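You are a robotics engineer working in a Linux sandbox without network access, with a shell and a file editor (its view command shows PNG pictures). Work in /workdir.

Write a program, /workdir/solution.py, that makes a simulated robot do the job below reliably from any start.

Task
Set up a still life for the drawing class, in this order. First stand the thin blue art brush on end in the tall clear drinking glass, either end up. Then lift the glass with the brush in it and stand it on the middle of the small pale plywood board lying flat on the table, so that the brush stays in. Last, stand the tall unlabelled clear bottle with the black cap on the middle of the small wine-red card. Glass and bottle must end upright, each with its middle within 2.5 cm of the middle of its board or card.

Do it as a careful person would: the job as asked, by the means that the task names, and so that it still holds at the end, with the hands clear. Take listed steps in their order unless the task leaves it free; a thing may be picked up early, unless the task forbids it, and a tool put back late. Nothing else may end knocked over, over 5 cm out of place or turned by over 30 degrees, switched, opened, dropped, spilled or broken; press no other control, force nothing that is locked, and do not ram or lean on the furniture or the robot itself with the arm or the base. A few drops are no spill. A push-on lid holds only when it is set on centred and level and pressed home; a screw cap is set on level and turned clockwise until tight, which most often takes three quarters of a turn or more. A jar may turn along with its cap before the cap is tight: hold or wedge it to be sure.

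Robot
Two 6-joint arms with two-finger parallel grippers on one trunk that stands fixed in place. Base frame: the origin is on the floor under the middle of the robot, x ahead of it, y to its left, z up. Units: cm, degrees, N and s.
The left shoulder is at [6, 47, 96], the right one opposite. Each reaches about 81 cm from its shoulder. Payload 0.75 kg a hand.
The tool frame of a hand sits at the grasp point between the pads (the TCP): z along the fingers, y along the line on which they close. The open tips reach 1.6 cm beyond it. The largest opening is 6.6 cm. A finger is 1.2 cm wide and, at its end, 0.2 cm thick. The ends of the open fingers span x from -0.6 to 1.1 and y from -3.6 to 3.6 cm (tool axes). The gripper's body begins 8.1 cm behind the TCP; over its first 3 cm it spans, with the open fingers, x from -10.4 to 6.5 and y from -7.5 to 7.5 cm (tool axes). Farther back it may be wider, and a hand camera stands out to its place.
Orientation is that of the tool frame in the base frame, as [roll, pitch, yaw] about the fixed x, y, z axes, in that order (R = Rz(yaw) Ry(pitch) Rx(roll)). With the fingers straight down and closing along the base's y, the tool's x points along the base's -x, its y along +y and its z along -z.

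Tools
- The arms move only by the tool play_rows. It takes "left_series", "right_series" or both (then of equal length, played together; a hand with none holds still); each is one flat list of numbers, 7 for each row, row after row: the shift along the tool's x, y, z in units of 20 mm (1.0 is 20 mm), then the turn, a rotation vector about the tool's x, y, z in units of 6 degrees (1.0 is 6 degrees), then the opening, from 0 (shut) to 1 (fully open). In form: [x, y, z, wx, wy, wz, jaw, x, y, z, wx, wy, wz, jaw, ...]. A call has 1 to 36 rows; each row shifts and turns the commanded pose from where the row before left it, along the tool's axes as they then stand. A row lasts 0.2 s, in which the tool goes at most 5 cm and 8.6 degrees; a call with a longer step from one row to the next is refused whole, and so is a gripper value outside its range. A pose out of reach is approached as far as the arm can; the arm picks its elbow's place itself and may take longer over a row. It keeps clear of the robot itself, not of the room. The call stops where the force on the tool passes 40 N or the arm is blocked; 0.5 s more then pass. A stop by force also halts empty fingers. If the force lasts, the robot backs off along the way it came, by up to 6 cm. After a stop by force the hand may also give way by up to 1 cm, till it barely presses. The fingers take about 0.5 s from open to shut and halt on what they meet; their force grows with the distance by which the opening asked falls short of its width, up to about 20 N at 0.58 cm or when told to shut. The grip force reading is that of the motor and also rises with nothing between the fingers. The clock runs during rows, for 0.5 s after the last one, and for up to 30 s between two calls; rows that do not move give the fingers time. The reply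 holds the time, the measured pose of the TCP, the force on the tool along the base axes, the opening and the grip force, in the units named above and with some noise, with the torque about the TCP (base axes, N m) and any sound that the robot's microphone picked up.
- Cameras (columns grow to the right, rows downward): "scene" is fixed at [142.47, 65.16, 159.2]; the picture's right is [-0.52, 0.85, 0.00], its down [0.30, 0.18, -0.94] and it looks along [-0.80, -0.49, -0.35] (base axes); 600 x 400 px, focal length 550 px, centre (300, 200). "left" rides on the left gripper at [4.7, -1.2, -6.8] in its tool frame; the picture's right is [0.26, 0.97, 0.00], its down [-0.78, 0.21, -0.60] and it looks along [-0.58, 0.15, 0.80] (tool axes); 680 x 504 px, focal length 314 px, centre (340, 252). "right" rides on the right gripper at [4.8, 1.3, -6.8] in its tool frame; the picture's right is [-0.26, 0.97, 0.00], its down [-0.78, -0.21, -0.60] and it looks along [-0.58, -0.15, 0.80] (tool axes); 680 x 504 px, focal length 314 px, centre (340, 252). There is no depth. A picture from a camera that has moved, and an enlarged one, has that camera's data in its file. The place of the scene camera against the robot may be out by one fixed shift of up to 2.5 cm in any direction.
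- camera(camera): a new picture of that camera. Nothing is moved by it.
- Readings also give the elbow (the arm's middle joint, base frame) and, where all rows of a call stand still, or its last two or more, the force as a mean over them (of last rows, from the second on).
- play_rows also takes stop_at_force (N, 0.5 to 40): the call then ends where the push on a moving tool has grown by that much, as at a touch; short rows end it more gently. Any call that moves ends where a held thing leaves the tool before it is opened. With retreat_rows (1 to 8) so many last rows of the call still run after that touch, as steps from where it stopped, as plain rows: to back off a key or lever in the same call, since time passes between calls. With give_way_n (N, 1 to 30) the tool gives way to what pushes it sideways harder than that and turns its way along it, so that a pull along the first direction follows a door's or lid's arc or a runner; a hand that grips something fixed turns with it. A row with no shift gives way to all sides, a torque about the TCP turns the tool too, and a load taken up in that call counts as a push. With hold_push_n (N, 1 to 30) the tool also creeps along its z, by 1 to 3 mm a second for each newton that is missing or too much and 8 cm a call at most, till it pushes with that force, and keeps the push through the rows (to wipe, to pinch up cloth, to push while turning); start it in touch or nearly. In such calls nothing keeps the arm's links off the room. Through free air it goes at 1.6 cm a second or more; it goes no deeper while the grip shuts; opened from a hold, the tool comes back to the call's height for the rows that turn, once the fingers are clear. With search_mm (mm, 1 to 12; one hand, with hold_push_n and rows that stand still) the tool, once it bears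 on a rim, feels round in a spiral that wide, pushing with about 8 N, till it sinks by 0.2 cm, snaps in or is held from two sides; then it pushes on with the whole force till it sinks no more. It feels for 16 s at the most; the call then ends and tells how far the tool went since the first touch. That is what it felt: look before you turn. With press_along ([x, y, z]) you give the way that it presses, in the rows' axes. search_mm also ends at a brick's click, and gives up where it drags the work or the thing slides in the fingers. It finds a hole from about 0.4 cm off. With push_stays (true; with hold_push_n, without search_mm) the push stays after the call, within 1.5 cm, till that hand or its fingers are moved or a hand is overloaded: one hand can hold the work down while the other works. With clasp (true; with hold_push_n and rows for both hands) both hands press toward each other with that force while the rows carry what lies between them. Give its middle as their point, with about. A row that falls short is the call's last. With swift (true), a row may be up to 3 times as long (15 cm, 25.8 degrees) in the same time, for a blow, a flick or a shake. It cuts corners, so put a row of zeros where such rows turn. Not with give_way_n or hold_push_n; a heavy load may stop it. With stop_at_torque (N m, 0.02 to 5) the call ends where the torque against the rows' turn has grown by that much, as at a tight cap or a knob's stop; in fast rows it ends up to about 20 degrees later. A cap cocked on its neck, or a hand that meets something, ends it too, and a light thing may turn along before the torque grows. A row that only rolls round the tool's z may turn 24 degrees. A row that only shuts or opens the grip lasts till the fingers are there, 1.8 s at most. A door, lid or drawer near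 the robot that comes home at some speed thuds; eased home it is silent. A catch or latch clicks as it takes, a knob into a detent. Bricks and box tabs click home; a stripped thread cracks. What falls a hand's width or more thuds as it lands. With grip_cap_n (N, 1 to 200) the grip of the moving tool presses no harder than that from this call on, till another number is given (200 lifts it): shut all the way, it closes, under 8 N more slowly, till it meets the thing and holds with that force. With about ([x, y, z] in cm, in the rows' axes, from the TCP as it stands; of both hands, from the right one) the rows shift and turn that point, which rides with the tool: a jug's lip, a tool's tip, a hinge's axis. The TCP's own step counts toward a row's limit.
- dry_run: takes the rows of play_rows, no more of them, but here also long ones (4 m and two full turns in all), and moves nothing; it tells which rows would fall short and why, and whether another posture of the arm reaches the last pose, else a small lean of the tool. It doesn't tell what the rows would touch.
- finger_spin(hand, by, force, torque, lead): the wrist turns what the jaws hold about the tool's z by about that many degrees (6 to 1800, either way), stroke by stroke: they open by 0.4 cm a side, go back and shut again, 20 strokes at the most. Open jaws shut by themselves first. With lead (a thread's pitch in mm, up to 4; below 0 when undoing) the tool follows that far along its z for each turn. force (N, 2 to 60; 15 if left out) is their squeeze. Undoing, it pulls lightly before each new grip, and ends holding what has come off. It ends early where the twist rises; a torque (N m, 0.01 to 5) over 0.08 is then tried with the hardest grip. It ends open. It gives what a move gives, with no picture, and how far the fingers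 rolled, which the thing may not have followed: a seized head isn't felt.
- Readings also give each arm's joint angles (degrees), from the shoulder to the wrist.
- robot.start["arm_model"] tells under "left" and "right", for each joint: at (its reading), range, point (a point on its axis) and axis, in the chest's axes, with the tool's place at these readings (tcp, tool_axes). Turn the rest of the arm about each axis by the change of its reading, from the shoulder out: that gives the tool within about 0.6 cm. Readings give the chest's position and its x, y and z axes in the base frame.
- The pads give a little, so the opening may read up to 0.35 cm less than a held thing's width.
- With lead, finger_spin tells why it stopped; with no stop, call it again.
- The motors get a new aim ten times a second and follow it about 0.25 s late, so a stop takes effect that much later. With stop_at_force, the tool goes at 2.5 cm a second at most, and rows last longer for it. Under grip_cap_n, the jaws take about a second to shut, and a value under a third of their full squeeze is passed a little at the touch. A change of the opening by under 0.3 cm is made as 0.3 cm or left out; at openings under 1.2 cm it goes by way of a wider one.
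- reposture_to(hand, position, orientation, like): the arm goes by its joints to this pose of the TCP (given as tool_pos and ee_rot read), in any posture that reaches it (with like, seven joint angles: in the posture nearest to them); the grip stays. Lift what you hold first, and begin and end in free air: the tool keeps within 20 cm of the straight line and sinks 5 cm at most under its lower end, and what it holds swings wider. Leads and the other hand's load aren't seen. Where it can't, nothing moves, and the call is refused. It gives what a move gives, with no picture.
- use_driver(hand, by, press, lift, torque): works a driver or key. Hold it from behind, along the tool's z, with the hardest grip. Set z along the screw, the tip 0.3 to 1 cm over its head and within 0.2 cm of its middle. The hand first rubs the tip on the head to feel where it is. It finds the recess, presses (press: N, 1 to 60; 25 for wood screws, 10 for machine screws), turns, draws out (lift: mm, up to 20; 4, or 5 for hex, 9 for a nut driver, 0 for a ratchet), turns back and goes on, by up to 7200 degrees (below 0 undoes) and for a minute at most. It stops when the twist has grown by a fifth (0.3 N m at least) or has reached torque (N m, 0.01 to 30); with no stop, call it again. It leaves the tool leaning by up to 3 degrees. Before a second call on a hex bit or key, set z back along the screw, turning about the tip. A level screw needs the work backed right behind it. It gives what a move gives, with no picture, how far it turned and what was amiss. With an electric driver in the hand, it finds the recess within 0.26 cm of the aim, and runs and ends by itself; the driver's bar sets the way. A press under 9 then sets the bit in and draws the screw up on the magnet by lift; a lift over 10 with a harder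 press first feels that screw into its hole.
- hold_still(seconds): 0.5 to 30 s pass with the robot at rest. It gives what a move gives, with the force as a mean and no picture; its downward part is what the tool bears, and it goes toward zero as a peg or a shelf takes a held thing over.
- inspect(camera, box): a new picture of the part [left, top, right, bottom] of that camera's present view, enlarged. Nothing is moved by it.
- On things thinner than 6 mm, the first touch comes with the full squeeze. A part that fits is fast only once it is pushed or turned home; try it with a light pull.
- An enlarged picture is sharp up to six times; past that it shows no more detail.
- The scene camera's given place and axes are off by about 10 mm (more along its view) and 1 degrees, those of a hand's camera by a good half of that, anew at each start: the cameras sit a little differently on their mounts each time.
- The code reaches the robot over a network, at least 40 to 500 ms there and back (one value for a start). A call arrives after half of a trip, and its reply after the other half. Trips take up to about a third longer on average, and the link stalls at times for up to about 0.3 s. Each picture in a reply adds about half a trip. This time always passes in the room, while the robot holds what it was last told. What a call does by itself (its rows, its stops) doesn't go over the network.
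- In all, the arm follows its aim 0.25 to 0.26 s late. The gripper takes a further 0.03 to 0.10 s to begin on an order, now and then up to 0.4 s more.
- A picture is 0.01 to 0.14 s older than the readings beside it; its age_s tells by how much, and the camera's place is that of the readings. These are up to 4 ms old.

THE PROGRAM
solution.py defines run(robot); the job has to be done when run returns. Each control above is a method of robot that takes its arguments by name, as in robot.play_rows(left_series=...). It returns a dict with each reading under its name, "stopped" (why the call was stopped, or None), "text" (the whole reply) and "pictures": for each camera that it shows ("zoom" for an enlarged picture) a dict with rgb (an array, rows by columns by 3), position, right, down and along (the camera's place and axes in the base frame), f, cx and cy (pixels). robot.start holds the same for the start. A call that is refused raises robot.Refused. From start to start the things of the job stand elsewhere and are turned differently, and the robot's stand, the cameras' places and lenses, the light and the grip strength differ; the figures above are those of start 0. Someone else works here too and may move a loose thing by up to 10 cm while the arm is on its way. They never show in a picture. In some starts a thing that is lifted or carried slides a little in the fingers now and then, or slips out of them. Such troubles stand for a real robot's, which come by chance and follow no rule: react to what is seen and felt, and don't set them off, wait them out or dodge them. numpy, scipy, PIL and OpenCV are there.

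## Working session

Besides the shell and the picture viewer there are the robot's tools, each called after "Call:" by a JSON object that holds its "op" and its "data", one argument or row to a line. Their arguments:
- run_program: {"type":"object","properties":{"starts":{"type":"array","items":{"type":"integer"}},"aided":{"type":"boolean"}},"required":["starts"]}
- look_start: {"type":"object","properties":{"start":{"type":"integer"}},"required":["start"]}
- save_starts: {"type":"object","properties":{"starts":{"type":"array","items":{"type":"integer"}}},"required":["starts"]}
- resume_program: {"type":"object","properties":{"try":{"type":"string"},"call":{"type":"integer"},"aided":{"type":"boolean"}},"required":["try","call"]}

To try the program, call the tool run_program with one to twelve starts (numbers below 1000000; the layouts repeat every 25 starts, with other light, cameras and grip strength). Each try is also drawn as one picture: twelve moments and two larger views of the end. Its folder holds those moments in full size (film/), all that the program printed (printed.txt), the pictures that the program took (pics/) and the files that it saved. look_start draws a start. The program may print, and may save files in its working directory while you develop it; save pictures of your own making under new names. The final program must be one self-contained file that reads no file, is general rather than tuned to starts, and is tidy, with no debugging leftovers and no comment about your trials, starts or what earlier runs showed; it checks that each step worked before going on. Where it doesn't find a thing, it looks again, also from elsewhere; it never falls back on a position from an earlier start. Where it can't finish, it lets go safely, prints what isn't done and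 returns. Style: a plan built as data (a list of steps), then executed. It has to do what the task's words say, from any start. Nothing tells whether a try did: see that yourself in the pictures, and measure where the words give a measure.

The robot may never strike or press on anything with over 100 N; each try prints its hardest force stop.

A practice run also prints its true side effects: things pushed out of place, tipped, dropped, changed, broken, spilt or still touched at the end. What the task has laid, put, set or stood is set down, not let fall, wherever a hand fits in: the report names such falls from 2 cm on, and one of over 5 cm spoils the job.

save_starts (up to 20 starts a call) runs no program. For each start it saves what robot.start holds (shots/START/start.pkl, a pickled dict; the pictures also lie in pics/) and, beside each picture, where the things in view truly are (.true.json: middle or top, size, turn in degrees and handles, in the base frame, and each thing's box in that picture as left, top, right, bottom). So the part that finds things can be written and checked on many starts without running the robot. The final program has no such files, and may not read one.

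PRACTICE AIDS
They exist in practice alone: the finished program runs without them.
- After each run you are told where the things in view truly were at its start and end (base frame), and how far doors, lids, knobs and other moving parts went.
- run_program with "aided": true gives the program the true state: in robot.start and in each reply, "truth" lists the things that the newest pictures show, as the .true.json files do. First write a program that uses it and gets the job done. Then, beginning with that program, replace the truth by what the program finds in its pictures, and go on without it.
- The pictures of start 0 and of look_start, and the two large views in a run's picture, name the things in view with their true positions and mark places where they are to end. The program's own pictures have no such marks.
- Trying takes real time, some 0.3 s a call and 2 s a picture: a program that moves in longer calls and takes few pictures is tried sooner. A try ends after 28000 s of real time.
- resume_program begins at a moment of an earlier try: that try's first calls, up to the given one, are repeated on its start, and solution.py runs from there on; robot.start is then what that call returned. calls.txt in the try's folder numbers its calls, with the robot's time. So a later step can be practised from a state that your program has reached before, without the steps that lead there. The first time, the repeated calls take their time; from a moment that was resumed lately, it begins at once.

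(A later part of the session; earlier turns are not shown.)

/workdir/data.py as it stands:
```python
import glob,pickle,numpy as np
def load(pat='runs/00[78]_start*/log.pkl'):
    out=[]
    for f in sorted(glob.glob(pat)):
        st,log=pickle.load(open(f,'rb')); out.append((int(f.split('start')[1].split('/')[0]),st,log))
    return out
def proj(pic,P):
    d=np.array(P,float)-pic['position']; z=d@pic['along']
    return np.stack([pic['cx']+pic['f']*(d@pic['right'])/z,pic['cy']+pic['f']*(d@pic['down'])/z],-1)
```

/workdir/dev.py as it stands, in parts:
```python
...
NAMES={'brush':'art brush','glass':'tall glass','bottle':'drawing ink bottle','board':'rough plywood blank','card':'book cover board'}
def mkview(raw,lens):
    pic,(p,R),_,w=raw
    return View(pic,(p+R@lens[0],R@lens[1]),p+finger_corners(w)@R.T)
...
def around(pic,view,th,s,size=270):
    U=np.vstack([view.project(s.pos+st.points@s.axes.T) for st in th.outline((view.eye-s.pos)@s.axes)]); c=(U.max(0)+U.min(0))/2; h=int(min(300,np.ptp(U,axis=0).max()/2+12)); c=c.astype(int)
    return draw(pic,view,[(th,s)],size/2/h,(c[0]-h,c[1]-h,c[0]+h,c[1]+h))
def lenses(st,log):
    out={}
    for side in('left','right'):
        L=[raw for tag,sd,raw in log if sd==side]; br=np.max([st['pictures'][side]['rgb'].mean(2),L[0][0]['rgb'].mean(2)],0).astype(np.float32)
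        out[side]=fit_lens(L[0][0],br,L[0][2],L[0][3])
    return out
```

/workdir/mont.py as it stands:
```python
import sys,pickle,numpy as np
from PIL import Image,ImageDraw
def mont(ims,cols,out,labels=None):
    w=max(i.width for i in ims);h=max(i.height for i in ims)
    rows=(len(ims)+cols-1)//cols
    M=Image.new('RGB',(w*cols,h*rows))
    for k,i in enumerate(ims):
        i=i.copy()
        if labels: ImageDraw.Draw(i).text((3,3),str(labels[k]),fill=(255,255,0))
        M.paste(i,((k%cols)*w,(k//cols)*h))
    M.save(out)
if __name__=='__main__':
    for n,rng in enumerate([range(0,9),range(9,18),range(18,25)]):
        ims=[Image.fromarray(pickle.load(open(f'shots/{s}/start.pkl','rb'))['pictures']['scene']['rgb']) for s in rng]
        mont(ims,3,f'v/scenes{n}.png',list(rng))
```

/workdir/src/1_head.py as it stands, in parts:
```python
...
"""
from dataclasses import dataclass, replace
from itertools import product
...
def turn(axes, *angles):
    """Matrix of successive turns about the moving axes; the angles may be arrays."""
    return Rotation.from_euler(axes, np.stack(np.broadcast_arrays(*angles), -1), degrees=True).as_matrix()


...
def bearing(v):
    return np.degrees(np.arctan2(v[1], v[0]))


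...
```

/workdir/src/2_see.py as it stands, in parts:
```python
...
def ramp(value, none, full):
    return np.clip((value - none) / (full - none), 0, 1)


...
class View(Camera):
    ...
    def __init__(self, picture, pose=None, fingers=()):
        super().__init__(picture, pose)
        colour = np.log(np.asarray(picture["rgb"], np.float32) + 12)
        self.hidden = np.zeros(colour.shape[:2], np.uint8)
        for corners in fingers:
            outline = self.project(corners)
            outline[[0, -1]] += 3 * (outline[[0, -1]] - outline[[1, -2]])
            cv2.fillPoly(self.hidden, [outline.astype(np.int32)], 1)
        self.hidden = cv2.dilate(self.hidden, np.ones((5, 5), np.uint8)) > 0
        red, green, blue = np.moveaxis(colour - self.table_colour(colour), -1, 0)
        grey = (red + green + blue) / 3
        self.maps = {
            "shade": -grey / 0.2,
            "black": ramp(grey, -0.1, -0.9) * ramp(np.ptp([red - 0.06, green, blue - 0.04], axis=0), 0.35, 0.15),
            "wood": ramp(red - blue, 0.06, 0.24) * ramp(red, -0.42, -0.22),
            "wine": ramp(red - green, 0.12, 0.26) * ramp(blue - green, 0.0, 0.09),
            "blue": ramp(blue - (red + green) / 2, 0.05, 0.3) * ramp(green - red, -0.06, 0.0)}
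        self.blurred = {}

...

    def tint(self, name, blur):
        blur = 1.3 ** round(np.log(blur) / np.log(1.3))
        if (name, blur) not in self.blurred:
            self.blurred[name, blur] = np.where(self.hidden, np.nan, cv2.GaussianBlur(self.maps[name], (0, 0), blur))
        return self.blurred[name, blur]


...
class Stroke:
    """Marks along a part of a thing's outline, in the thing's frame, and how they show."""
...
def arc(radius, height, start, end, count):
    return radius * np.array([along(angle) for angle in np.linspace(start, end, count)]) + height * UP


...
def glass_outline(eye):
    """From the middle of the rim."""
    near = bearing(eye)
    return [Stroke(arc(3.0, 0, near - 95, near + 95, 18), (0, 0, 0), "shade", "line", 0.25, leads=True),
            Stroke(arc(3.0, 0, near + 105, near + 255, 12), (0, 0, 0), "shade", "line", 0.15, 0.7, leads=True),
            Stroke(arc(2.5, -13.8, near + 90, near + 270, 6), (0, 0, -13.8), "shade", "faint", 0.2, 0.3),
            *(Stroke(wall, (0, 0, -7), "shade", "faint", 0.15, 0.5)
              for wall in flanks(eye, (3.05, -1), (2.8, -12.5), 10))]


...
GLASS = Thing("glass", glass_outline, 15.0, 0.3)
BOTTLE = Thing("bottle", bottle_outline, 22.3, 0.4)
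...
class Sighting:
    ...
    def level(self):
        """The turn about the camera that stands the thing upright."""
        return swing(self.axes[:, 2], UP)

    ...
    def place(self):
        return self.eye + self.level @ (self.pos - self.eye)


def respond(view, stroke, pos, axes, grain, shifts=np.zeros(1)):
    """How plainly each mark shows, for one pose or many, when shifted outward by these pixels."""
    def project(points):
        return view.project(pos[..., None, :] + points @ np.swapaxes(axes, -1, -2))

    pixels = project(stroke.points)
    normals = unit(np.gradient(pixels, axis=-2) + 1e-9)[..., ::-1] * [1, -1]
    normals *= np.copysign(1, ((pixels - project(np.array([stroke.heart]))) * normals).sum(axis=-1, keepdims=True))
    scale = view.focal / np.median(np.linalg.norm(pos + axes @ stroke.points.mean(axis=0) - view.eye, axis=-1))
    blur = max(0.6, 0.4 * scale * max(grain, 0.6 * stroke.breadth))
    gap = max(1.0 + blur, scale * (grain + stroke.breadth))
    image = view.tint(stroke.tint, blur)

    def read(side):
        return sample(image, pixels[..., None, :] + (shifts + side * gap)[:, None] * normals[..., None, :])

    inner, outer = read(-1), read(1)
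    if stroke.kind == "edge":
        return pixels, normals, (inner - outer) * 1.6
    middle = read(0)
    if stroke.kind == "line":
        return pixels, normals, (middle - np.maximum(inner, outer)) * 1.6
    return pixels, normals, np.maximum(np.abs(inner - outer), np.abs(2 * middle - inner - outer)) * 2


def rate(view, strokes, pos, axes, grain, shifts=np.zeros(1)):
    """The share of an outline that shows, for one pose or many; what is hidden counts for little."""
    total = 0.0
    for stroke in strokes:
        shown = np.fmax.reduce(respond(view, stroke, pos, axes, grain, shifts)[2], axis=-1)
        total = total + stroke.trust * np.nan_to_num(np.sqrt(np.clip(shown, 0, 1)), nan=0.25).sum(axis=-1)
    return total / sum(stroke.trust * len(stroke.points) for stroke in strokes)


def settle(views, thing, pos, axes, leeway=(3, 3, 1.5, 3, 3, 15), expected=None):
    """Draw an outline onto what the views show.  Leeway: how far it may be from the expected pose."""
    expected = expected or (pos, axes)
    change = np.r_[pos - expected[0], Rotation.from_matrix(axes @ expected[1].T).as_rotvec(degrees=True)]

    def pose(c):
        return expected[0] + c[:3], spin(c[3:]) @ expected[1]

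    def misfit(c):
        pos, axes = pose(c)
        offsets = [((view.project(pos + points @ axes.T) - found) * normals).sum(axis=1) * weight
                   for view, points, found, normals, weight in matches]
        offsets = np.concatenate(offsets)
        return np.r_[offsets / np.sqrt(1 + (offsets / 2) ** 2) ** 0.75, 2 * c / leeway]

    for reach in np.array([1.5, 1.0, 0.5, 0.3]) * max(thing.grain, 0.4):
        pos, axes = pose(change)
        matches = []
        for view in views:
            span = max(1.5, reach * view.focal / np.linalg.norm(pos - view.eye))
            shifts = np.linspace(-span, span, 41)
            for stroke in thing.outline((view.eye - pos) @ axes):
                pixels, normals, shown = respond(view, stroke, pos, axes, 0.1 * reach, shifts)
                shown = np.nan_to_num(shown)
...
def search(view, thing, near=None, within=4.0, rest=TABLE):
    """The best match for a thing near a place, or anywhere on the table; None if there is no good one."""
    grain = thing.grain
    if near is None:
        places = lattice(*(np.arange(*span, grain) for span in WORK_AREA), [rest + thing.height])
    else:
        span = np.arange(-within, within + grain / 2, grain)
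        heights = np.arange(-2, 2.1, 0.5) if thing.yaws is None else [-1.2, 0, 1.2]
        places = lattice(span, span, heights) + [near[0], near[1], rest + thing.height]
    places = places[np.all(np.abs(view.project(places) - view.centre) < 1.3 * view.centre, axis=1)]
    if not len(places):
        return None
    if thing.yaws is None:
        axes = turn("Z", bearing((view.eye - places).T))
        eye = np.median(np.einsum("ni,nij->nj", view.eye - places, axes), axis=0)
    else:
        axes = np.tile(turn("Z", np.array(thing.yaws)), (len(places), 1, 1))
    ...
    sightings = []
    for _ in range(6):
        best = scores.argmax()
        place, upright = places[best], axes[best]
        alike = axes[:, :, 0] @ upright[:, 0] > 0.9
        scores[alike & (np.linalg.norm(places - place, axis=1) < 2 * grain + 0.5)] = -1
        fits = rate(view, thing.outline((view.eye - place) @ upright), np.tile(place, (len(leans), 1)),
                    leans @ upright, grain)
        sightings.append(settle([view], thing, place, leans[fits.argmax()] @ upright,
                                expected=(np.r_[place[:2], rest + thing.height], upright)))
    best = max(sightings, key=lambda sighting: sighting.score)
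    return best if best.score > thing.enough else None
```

View /workdir/v/a.png

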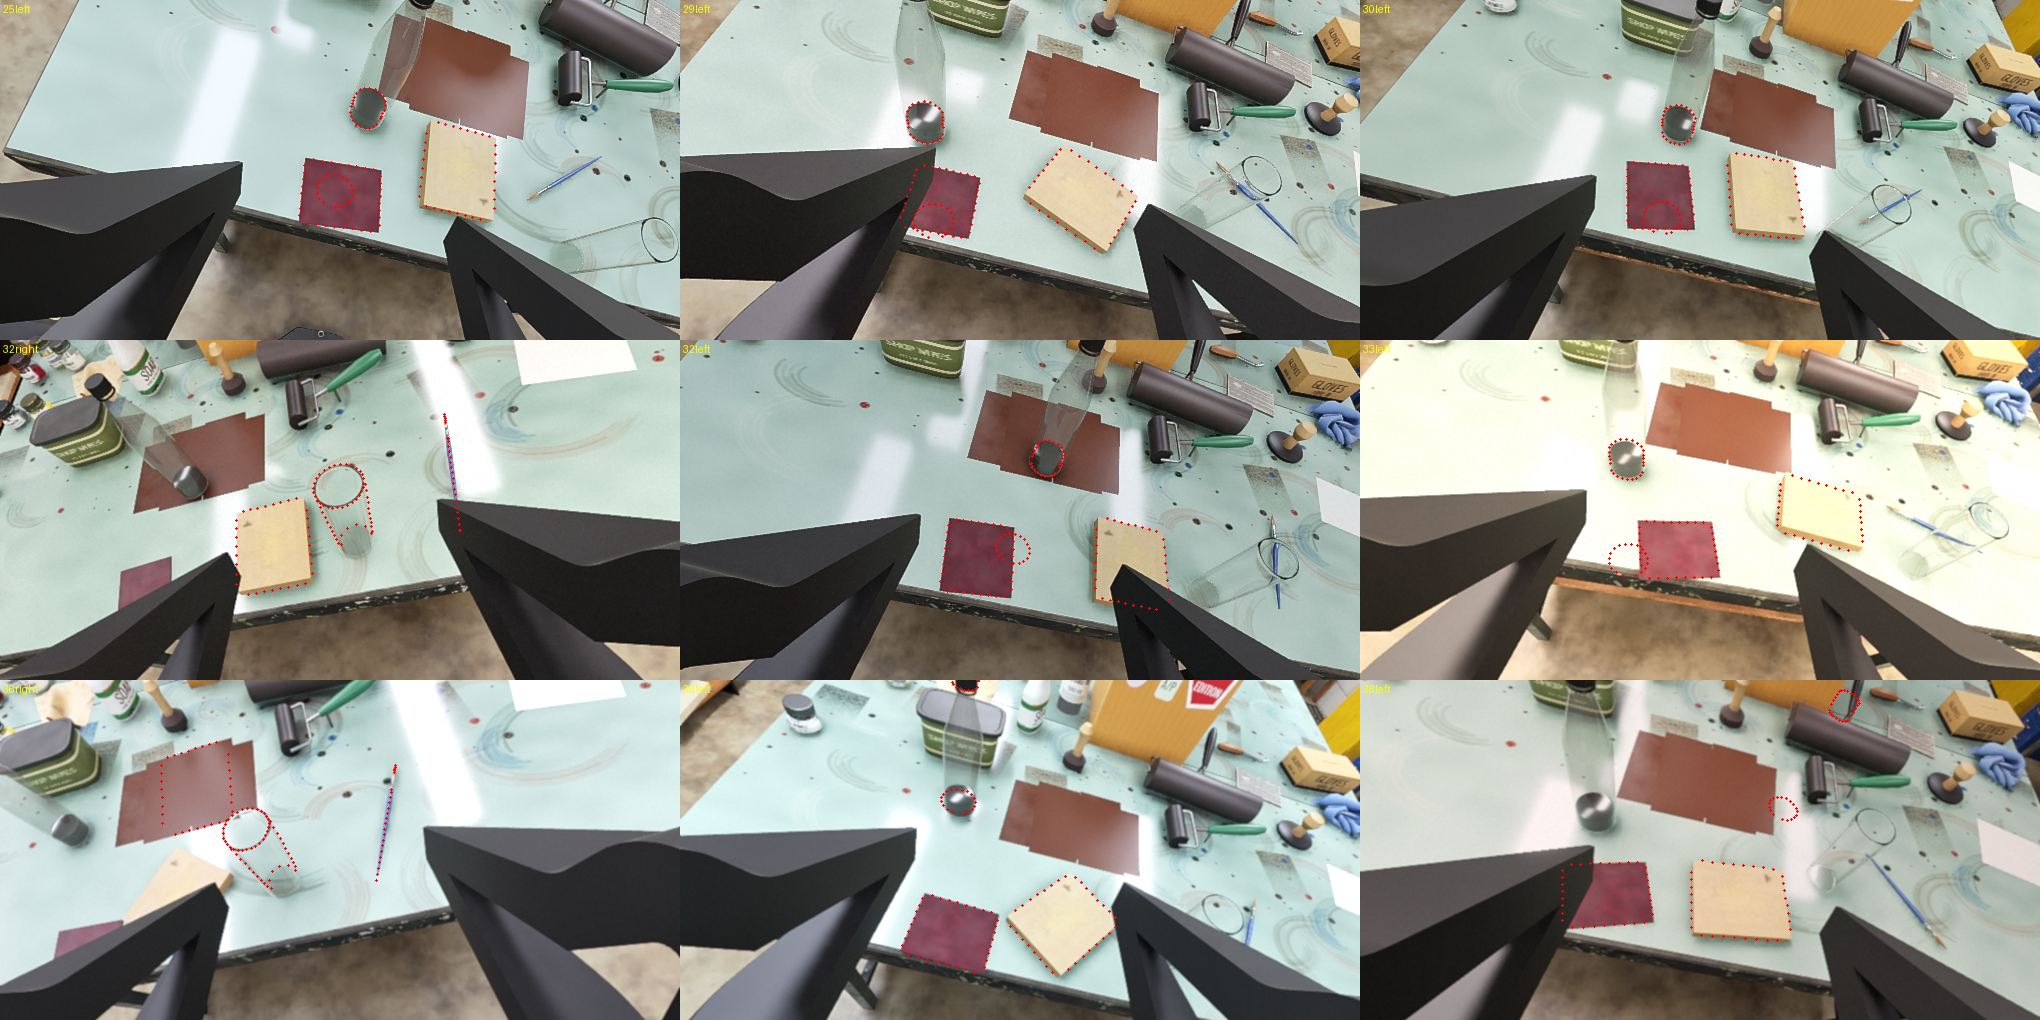

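```bash
cd /workdir; python3 - <<'E'
s=open('src/2_see.py').read()
s=s.replace('''            "black": ramp(grey, -0.1, -0.9) * ramp(np.ptp([red - 0.06, green, blue - 0.04], axis=0), 0.35, 0.15),
            "wood": ramp(red - blue, 0.06, 0.24) * ramp(red, -0.42, -0.22),''','''            "black": -grey / 0.7 * ramp(np.ptp([red - 0.06, green, blue - 0.04], axis=0), 0.35, 0.15),
            "wood": ramp(red - blue, 0.04, 0.26) * ramp(green - blue, 0.0, 0.08) * ramp(red, -0.6, -0.3),''')
s=s.replace('''    total = 0.0
    for stroke in strokes:
        shown = np.fmax.reduce(respond(view, stroke, pos, axes, grain, shifts)[2], axis=-1)
        total = total + stroke.trust * np.nan_to_num(np.sqrt(np.clip(shown, 0, 1)), nan=0.25).sum(axis=-1)
    return total / sum(stroke.trust * len(stroke.points) for stroke in strokes)
''','''    parts = {}
    for stroke in strokes:
        shown = np.fmax.reduce(respond(view, stroke, pos, axes, grain, shifts)[2], axis=-1)
        parts.setdefault(stroke.leads, []).append(np.nan_to_num(np.sqrt(np.clip(shown, 0, 1)), nan=0.25))
    return np.prod([np.concatenate(part, axis=-1).mean(axis=-1) for part in parts.values()], axis=0) ** (1 / len(parts))
''')
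s=s.replace('''        return np.r_[offsets / np.sqrt(1 + (offsets / 2) ** 2) ** 0.75, 2 * c / leeway]''','''        return np.r_[offsets / (1 + (3 * offsets / span) ** 2) ** 0.3, 2 * c / leeway]''')
s=s.replace("for reach in np.array([1.5, 1.0, 0.5, 0.3]) * max(thing.grain, 0.4):","for reach in np.geomspace(2 * thing.grain, 0.2, 4):")
s=s.replace('''    def tint(self''','''    def anchored(self, sighting, place):
        """This view with its camera turned and shifted so that the sighted thing stands upright at a place."""
        view = copy(self)
        view.eye, view.axes = self.eye + place - sighting.place, sighting.level @ self.axes
        return view

    def tint(self''')
open('src/2_see.py','w').write(s)
s=open('src/1_head.py').read()
s=s.replace("from dataclasses","from copy import copy\nfrom dataclasses"); open('src/1_head.py','w').write(s)
E
cat > t3.py <<'E'
from dev import *
D=load(); ims=[];lab=[]
what=sys.argv[1]; th={'glass':GLASS,'bottle':BOTTLE}[what]; R=[]
for s,st,log in D:
    Ls=lenses(st,log); T={t['name']:t for t in st['truth']}; line=f'{s}'; c=np.array(T[NAMES[what]]['centre']); P=[]
    for tag,side,raw in log:
        if tag[:-1]!=what: continue
        v=mkview(raw,Ls[side] or raw[2]); t=time.time(); r=search(v,replace(th,enough=0),c,4); t=time.time()-t
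        p,A=raw[1]; h=bearing(A[:,2]); F=turn('Z',h); lv=p+r.level@(r.pos-p)
        P.append(((lv-p)@F,(lv-[c[0],c[1],90+th.height])@F))
        line+=f' | {r.score:.2f} {P[-1][1]} tilt {np.degrees(r.axes[:,2]@F)[:2].round(1)}'
        if tag[-1] in sys.argv[2]: ims.append(around(raw[0],v,th,r)); lab.append(f'{s}{tag[-1]} {r.score:.2f}')
    print(line); 
    if len(P)==3: R.append([P[0][1]-P[2][1],P[1][1]-P[2][1]])
R=np.array(R); print(np.median(R,0),R.std(0),t)
mont(ims,7,'v/a.png',lab)
E
python3 t3.py glass bc
```

```text
25 | 0.94 [[0.09 0.56 0.07]] tilt [[-1.  -1.6 57.3]] | 0.82 [[0.02 0.19 0.14]] tilt [[-2.1 -2.2 57.2]] | 0.76 [[0.63 0.14 0.19]] tilt [[-1.4 -0.8 57.3]]
26 | 1.00 [[-0.12  0.48 -1.29]] tilt [[ 2.4 -2.2 57.2]] | 0.88 [[ 0.3   0.98 -1.42]] tilt [[ 2.7 -2.  57.2]] | 0.77 [[ 0.15  1.21 -1.4 ]] tilt [[ 2.2 -1.3 57.2]]
27 | 0.96 [[-0.59  0.33  0.47]] tilt [[ 0.4  0.3 57.3]] | 0.83 [[-0.32  0.27  0.23]] tilt [[ 0.5  0.3 57.3]] | 0.95 [[-0.05  0.23 -0.19]] tilt [[-3.1  0.3 57.2]]
28 | 0.89 [[-0.02  1.31  0.11]] tilt [[-0.4  1.2 57.3]] | 0.84 [[0.27 0.79 0.39]] tilt [[-1.5  1.  57.3]] | 0.81 [[0.42 0.56 0.55]] tilt [[-1.7  1.6 57.2]]
29 | 0.83 [[-0.61 -0.69 -1.04]] tilt [[-0.6 -2.1 57.3]] | 0.66 [[ 0.34 -0.58 -0.98]] tilt [[ 0.5 -1.  57.3]] | 0.71 [[ 0.21 -0.68 -0.93]] tilt [[-0.4 -1.3 57.3]]
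30 | 0.96 [[-1.   -0.25  0.18]] tilt [[ 0.   0.1 57.3]] | 0.83 [[-0.87  0.24  0.03]] tilt [[ 0.3  0.7 57.3]] | 0.80 [[ 1.63  0.09 -1.44]] tilt [[-1.3  1.3 57.3]]
31 | 0.83 [[-0.89 -0.11 -0.76]] tilt [[ 0.2 -2.5 57.2]] | 0.86 [[-0.61  0.3  -0.89]] tilt [[-0.4 -2.6 57.2]] | 0.86 [[-0.56  0.48 -0.74]] tilt [[ 0.  -2.7 57.2]]
32 | 0.84 [[-0.31 -0.77  1.84]] tilt [[-2.4 -3.1 57.2]] | 0.73 [[-0.19 -1.48  1.5 ]] tilt [[-3.4 -3.2 57.1]] | 0.81 [[-0.22 -1.63  1.51]] tilt [[-2.6 -3.4 57.1]]
33 | 0.85 [[-0.61  1.05 -0.74]] tilt [[ 0.9 -0.6 57.3]] | 0.79 [[-0.2   1.19 -0.5 ]] tilt [[ 1.4 -0.5 57.3]] | 0.90 [[-0.06  1.23 -0.56]] tilt [[ 0.  -0.8 57.3]]
34 | 0.97 [[-1.15  1.11 -1.05]] tilt [[ 2.2 -1.9 57.2]] | 0.92 [[-0.01  1.54 -1.22]] tilt [[ 2.9 -1.5 57.2]] | 0.91 [[ 0.13  1.59 -1.22]] tilt [[ 2.4 -1.4 57.2]]
35 | 0.97 [[-0.1   0.25 -1.25]] tilt [[ 1.5  0.6 57.3]] | 0.81 [[ 0.43  0.73 -1.44]] tilt [[ 0.8  1.2 57.3]] | 0.87 [[ 0.55  0.84 -1.05]] tilt [[ 4.8  2.3 57. ]]
36 | 0.87 [[-1.44 -1.32  1.2 ]] tilt [[-3.1 -0.7 57.2]] | 0.76 [[-0.18 -1.49  0.65]] tilt [[-1.7 -2.3 57.2]] | 0.65 [[ 0.62 -1.58  0.18]] tilt [[-0.9 -1.6 57.3]]
37 | 0.97 [[-0.8   0.33 -0.  ]] tilt [[-1.3 -1.4 57.3]] | 0.98 [[-0.57  0.28 -0.16]] tilt [[-1.6 -1.3 57.3]] | 0.99 [[-0.45  0.27 -0.16]] tilt [[-1.6 -1.3 57.3]]
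38 | 0.98 [[-0.3   0.56 -0.67]] tilt [[-0.2  3.4 57.2]] | 0.96 [[ 0.05  0.6  -0.59]] tilt [[-0.2  4.  57.2]] | 0.90 [[ 0.11  0.48 -0.49]] tilt [[-0.1  3.8 57.2]]
[[[-0.55  0.02  0.04]]

 [[-0.13  0.05 -0.01]]] [[[0.7  0.47 0.54]]

 [[0.65 0.13 0.43]]] 0.29059696197509766
```

View /workdir/v/a.png

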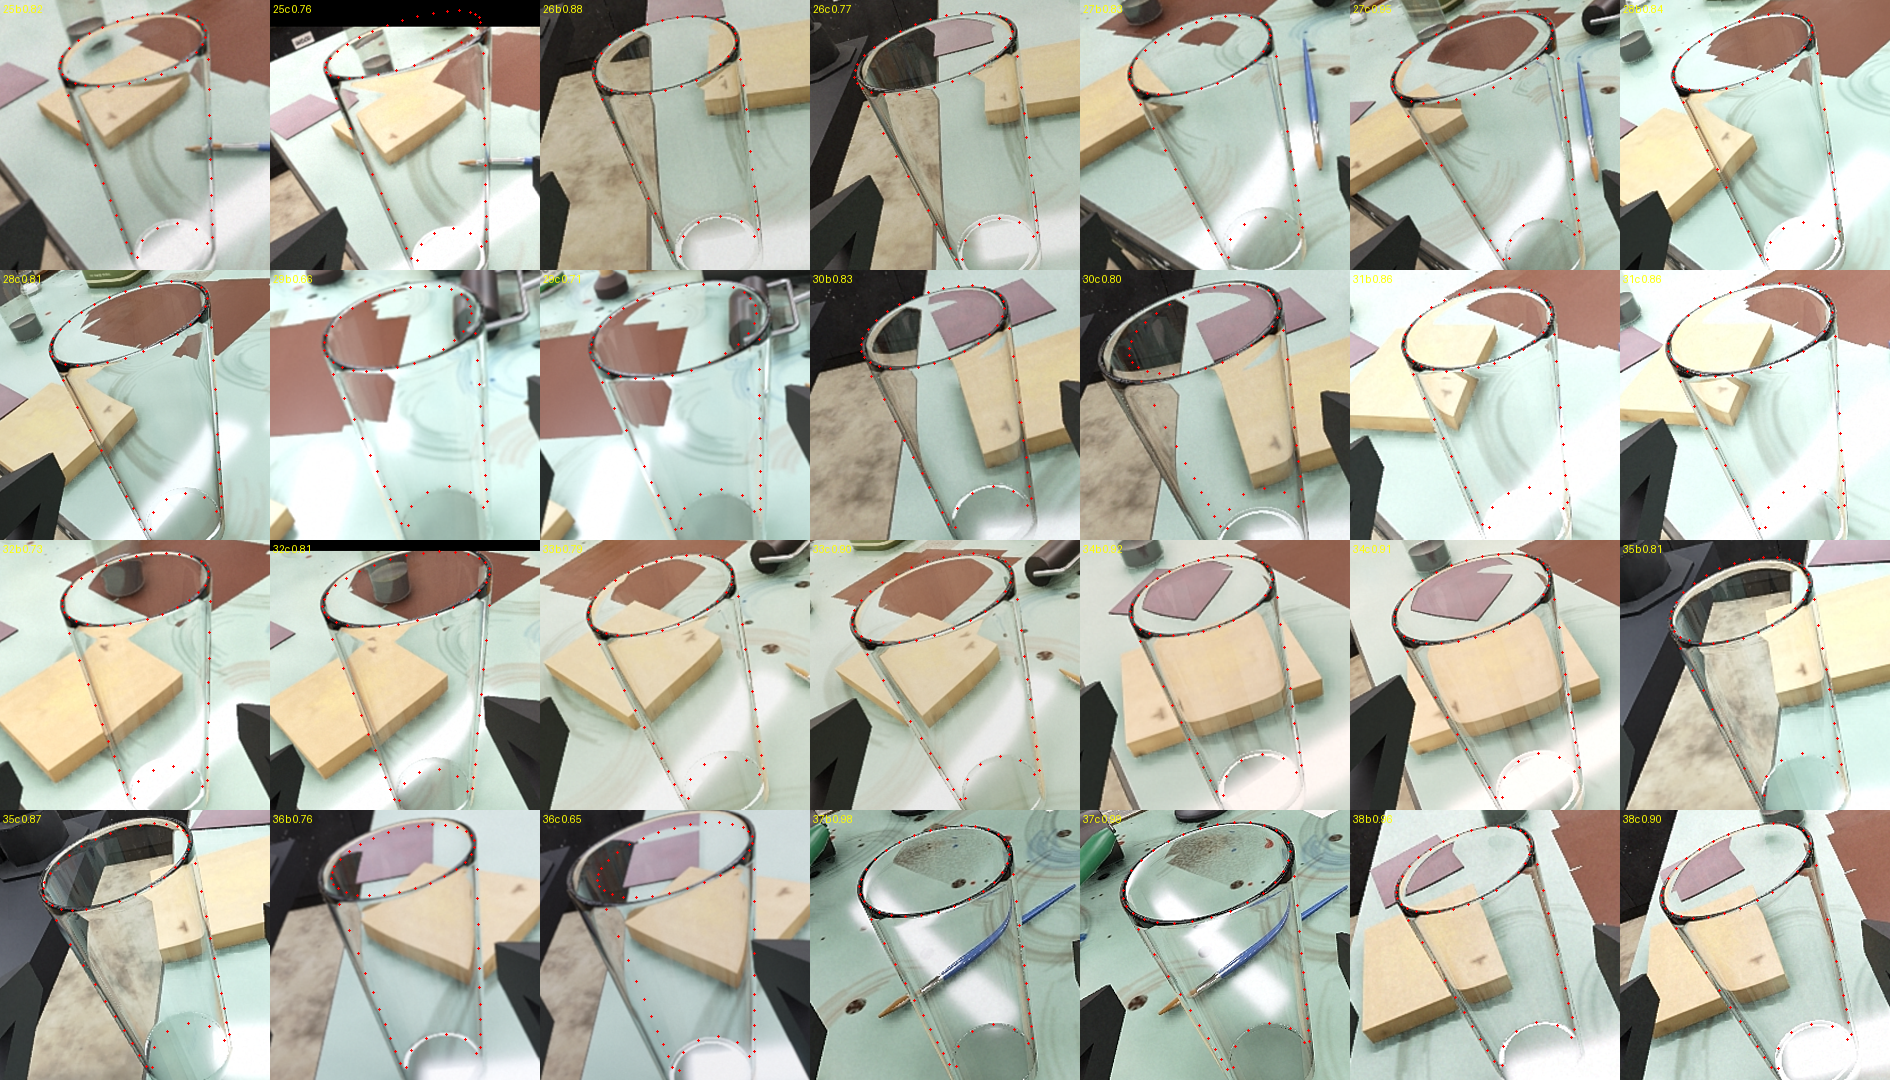

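```bash
cd /workdir; python3 - <<'E'
from dev import *
D=load(); ims=[];lab=[]
for s,st,log in D:
    if s not in(37,30,36,29,35,31): continue
    for tag,side,raw in log:
        if tag=='glassc':
            ims.append(Image.fromarray(raw[0]['rgb']).crop((210,20,440,200)).resize((230*3,180*3),Image.BICUBIC) if s not in (30,35) else Image.fromarray(raw[0]['rgb']).crop((210,40,440,220)).resize((230*3,180*3),Image.BICUBIC)); lab.append(s)
mont(ims,3,'v/a.png',lab)
E
```

```text
(no output)
```

View /workdir/v/a.png

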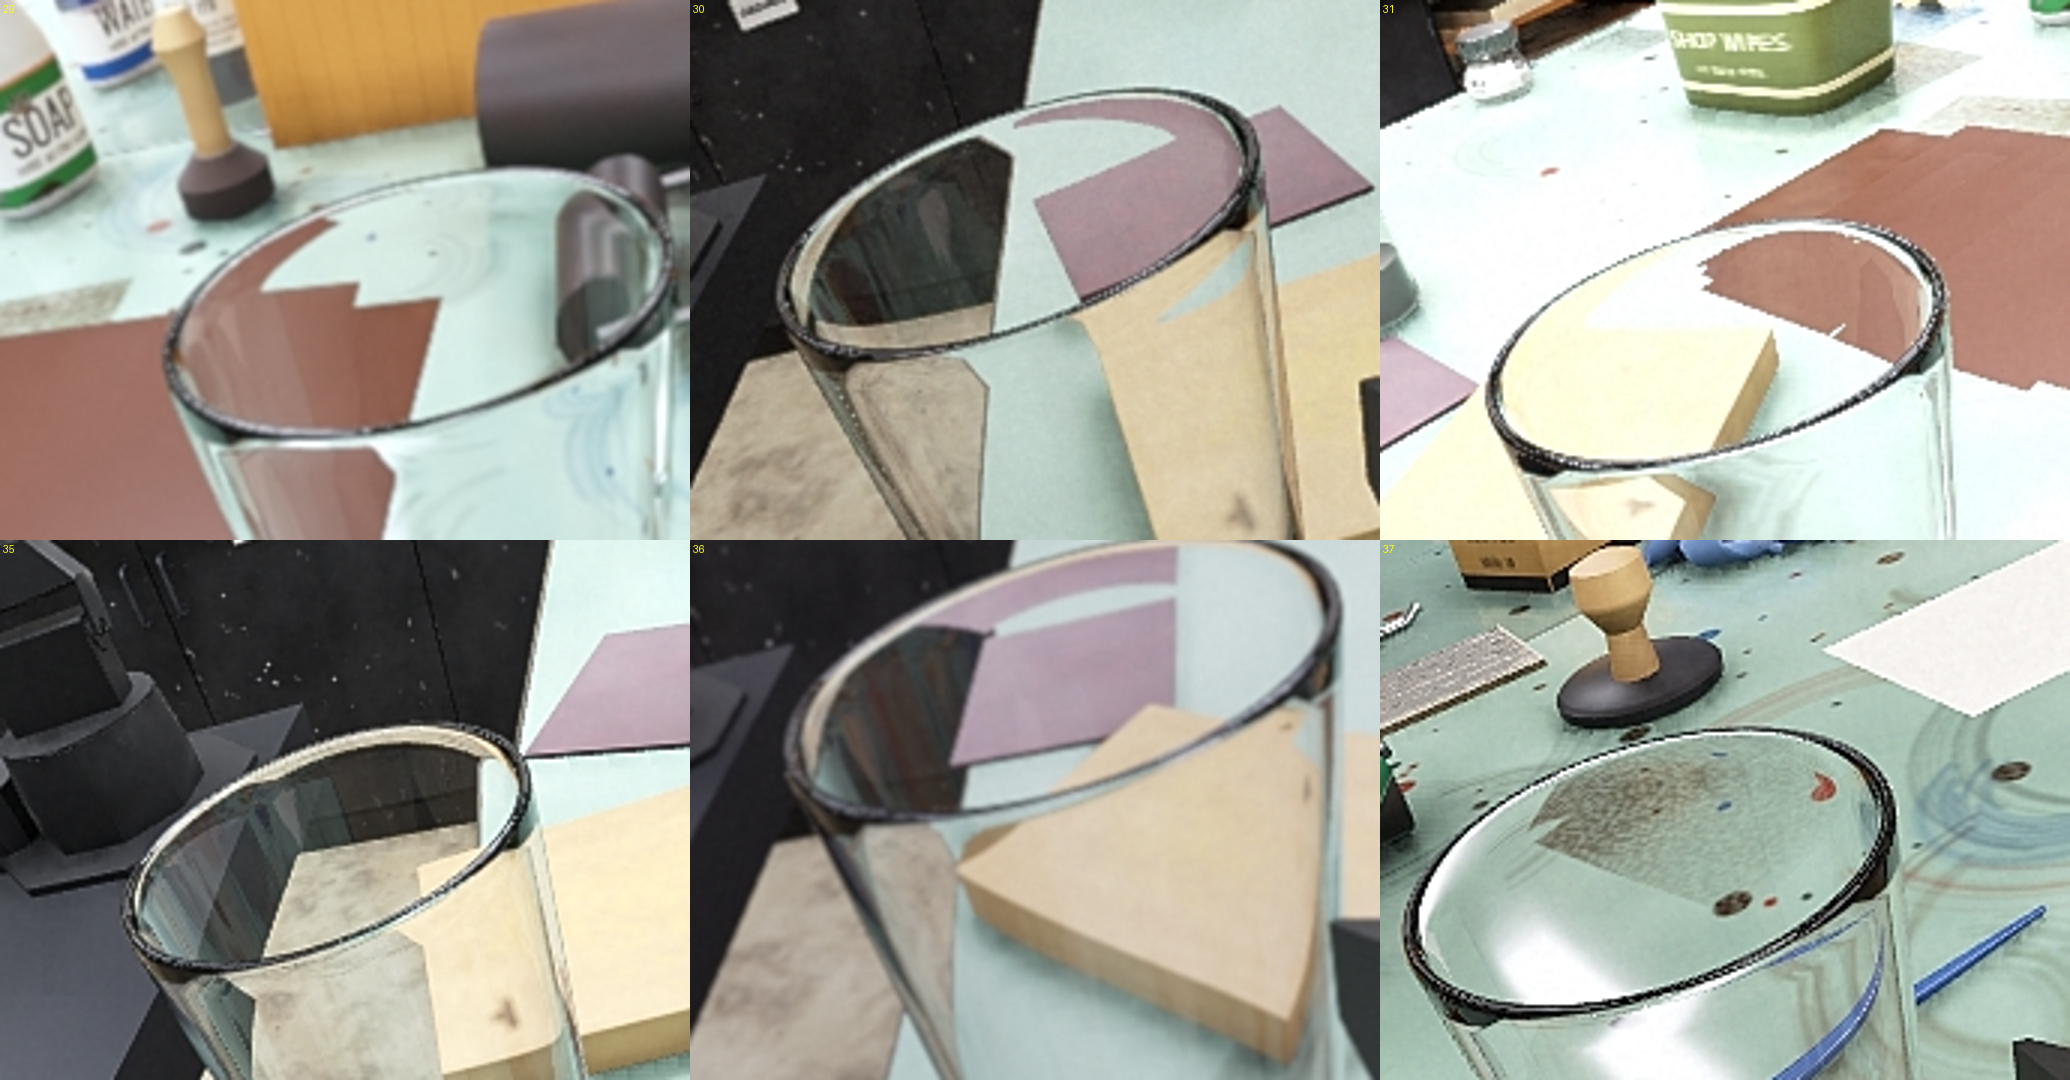

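```bash
cd /workdir; python3 - <<'E'
s=open('src/2_see.py').read()
s=s.replace('''    return [Stroke(arc(3.0, 0, near - 95, near + 95, 18), (0, 0, 0), "shade", "line", 0.25, leads=True),
            Stroke(arc(3.0, 0, near + 105, near + 255, 12), (0, 0, 0), "shade", "line", 0.15, 0.7, leads=True),''','''    return [Stroke(arc(3.0, 0, near - 85, near + 85, 16), (0, 0, 0), "shade", "line", 0.25, leads=True),
            Stroke(arc(3.0, 0, near + 95, near + 265, 16), (0, 0, 0), "shade", "lip", 0.17, leads=True),''')
s=s.replace('''    return pixels, normals, np.maximum(np.abs''','''    if stroke.kind == "lip":
        return pixels, normals, middle - inner
    return pixels, normals, np.maximum(np.abs''')
s=s.replace('''        span = np.arange(-within, within + grain / 2, grain)
        heights = np.arange(-2, 2.1, 0.5) if thing.yaws is None else [-1.2, 0, 1.2]
''','''        grain *= np.clip(np.linalg.norm(view.eye - near) / 36, 0.55, 1)
        span = np.arange(-within, within + grain / 2, grain)
        heights = np.arange(-2.4, 2.5, 1.3 * grain)
''')
s=s.replace("def settle(views, thing, pos, axes, leeway","def settle(views, thing, pos, axes, grain, leeway").replace("np.geomspace(2 * thing.grain, 0.2, 4)","np.geomspace(2 * grain, 0.2, 4)").replace("leans[fits.argmax()] @ upright,\n","leans[fits.argmax()] @ upright, grain,\n")
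open('src/2_see.py','w').write(s)
s=open('src/1_head.py').read()
s=s.replace('''    return Rotation.from_euler(axes, np.stack(np.broadcast_arrays(*angles), -1), degrees=True).as_matrix()''','''    return Rotation.from_euler(axes, np.stack(np.broadcast_arrays(*angles), -1), degrees=True).as_matrix()''')
open('src/1_head.py','w').write(s)
E
python3 -c "
from dev import *
print(turn('Z',3.).shape, turn('Z',np.zeros(4)).shape, turn('Z',np.zeros(1)).shape, turn('ZY',1.,2.).shape); import scipy; print(scipy.__version__)"
sed -i 's/F=turn(.Z.,h)/F=spin(h*UP)/; s/search(v,replace(th,enough=0),c,4)/search(v,replace(th,enough=0),np.r_[c[:2],90+th.height],4)/' t3.py; python3 t3.py glass bc
```

```text
(1, 3, 3) (4, 3, 3) (1, 3, 3) (3, 3)
1.16.1
25 | 0.92 [0.04 0.53 0.09] tilt [-1.  -1.9] | 0.88 [0.14 0.22 0.06] tilt [-2.3 -1.7] | 0.73 [0.52 0.17 0.38] tilt [ 1.2 -1. ]
26 | 0.98 [-0.12  0.51 -1.3 ] tilt [ 2.4 -2.2] | 1.00 [ 0.31  0.98 -1.47] tilt [ 2.5 -2.1] | 0.84 [ 0.23  1.21 -1.46] tilt [ 1.8 -1.6]
27 | 0.95 [-0.61  0.33  0.36] tilt [0.  0.2] | 0.97 [-0.13  0.3  -0.16] tilt [-1.8  0.3] | 0.96 [-0.04  0.24 -0.2 ] tilt [-3.1  0.3]
28 | 0.96 [ 0.15  1.35 -0.28] tilt [-1.3  1. ] | 0.87 [0.27 0.79 0.35] tilt [-1.8  1.2] | 0.78 [0.4  0.56 0.52] tilt [-2.1  1.7]
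29 | 0.90 [-0.69 -0.73 -0.96] tilt [-0.5 -2.3] | 0.77 [-0.37 -0.81 -0.66] tilt [-0.5 -1.6] | 0.81 [-0.53 -0.99 -0.53] tilt [-0.5 -2.2]
30 | 0.98 [-1.13 -0.24  0.35] tilt [0.3 0.1] | 0.89 [-0.87  0.23  0.03] tilt [0.3 0.6] | 0.93 [-0.81  0.44  0.04] tilt [0.5 0.9]
31 | 0.88 [-0.84 -0.11 -0.83] tilt [ 0.  -2.6] | 0.92 [-0.65  0.29 -0.98] tilt [-0.9 -2.8] | 0.89 [-0.57  0.49 -0.71] tilt [ 0.2 -2.5]
32 | 0.95 [-0.45 -0.79  1.42] tilt [-4.2 -3.2] | 0.88 [-0.15 -1.5   1.23] tilt [-5.3 -3.3] | 0.78 [-0.46 -1.69  1.65] tilt [-1.6 -2.6]
33 | 0.93 [-0.65  0.95 -0.92] tilt [ 0.3 -1.2] | 0.96 [-0.05  1.22 -0.77] tilt [-0.  -0.6] | 0.98 [ 0.01  1.24 -0.61] tilt [-0.1 -0.9]
34 | 1.00 [-0.8   1.13 -1.17] tilt [ 2.5 -2. ] | 0.92 [ 0.05  1.54 -1.31] tilt [ 2.6 -1.8] | 0.92 [ 0.17  1.59 -1.27] tilt [ 2.2 -1.5]
35 | 0.98 [-0.02  0.25 -1.31] tilt [1.6 0.5] | 0.96 [ 0.45  0.74 -1.44] tilt [0.9 1.1] | 0.98 [ 0.51  0.86 -1.28] tilt [0.9 1.4]
36 | 0.99 [-1.43 -1.32  0.95] tilt [-4.  -0.8] | 0.83 [-1.5  -1.19  1.  ] tilt [-3.7 -1.2] | 0.80 [-1.25 -1.04  0.89] tilt [-4.  -1.3]
37 | 0.98 [-0.79  0.35 -0.19] tilt [-1.9 -1.4] | 0.99 [-0.62  0.27 -0.1 ] tilt [-1.4 -1.2] | 0.99 [-0.44  0.28 -0.18] tilt [-1.8 -1.4]
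38 | 0.99 [-0.26  0.55 -0.69] tilt [-0.2  3.4] | 0.98 [ 0.06  0.6  -0.63] tilt [-0.4  4. ] | 0.91 [ 0.19  0.49 -0.55] tilt [-0.4  3.7]
[[-0.35 -0.11 -0.07]
 [-0.09 -0.01 -0.1 ]] [[0.24 0.51 0.32]
 [0.16 0.15 0.15]] 0.6664259433746338
```

```bash
cd /workdir; sed -i 's/arc(3.0, 0, near/arc(3.04, 0, near/g' src/2_see.py; python3 t3.py bottle ac;  python3 -c "
from data import *
st=load()[0][1]
for t in st['truth']: print(t['name'],t.get('size'))" | head -8
```

```text
25 | 0.90 [ 1.84 -2.63  0.88] tilt [ 0.6 -4.4] | 0.93 [-0.94 -2.15  0.67] tilt [-2.8 -3.8] | 0.88 [-0.94 -2.05  0.66] tilt [-2.4 -4.1]
26 | 0.80 [-0.64 -2.    0.7 ] tilt [-1.7 -1.2] | 0.87 [ 0.6  -2.42  0.47] tilt [ 1.3 -2.7] | 0.88 [-0.87 -1.91  0.26] tilt [-1.3 -1.7]
27 | 0.93 [ 0.91 -0.94  0.18] tilt [-0.2 -0.5] | 0.82 [ 0.34 -1.12  0.18] tilt [-0.6 -0.3] | 0.75 [ 0.08 -1.14  0.29] tilt [-0.6 -0.6]
28 | 0.73 [ 0.19  0.55 -0.98] tilt [-0.3 -0.9] | 0.77 [ 0.44  0.91 -0.66] tilt [ 0.  -0.4] | 0.75 [ 0.33  0.96 -0.36] tilt [0.8 1.5]
29 | 0.91 [-0.45 -0.47 -1.19] tilt [ 1.9 -2.8] | 0.89 [ 0.65 -1.03 -1.17] tilt [ 3.8 -3.6] | 0.83 [-0.07 -0.94 -0.25] tilt [ 3.2 -3.9]
30 | 0.92 [ 0.52 -0.12 -0.13] tilt [ 0.6 -3.3] | 0.83 [ 0.06 -0.05  0.01] tilt [ 0.1 -3.5] | 0.81 [ 0.01 -0.03 -0.03] tilt [ 0.  -3.5]
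31 | 0.73 [ 0.21  1.19 -0.44] tilt [1.8 2. ] | 0.69 [ 0.46  1.18 -0.33] tilt [1.7 2.3] | 0.71 [ 0.45  1.07 -0.54] tilt [ 0.4 -0.3]
32 | 0.88 [ 0.53 -1.32  0.43] tilt [-1.8 -2.2] | 0.83 [ 0.1  -1.61  0.52] tilt [-1.4 -3.3] | 0.81 [-0.12 -1.62  0.46] tilt [-1.9 -3.1]
33 | 0.69 [1.41 0.1  0.27] tilt [0.5 0.3] | 0.74 [ 0.5  -0.17  0.38] tilt [-0.5  0.1] | 0.72 [ 0.34 -0.26  0.31] tilt [-0.8 -0.2]
34 | 0.89 [ 0.94  0.25 -0.35] tilt [ 0.9 -2.5] | 0.86 [ 0.41  0.29 -0.09] tilt [ 0.4 -2.3] | 0.86 [ 0.39  0.28 -0.1 ] tilt [ 0.2 -2.2]
35 | 0.74 [ 0.14 -0.16 -0.02] tilt [ 0.2 -2. ] | 0.68 [-1.25 -0.01  0.53] tilt [-2.2 -2.1] | 0.64 [ 0.03 -0.14 -0.02] tilt [ 0.1 -2.4]
36 | 0.82 [-0.38  2.    0.94] tilt [-2.1  0.7] | 0.80 [-0.77  2.21  0.74] tilt [-1.8  1.2] | 0.79 [-0.94  2.06  0.68] tilt [-2.1  1.2]
37 | 0.91 [-0.35 -1.48 -0.19] tilt [-0.4 -0. ] | 0.93 [-0.19 -1.25 -0.3 ] tilt [0.4 0. ] | 0.90 [-0.53 -1.1  -0.24] tilt [0. 0.]
38 | 0.89 [ 0.71 -0.54 -0.48] tilt [ 1.2 -0. ] | 0.79 [-0.03 -0.51 -0.01] tilt [ 0.2 -0.1] | 0.78 [ 0.44 -0.57 -0.18] tilt [ 0.7 -0.4]
[[ 0.39 -0.03 -0.03]
 [ 0.14  0.01  0.05]] [[0.75 0.29 0.34]
 [0.57 0.16 0.31]] 0.44006776809692383
art brush [22.5, 0.9, 1.0]
tall glass [6.4, 6.2, 15.0]
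rough plywood blank [16.0, 13.0, 1.8]
drawing ink bottle [6.4, 6.4, 22.8]
book cover board [11.0, 13.0, 0.3]
```

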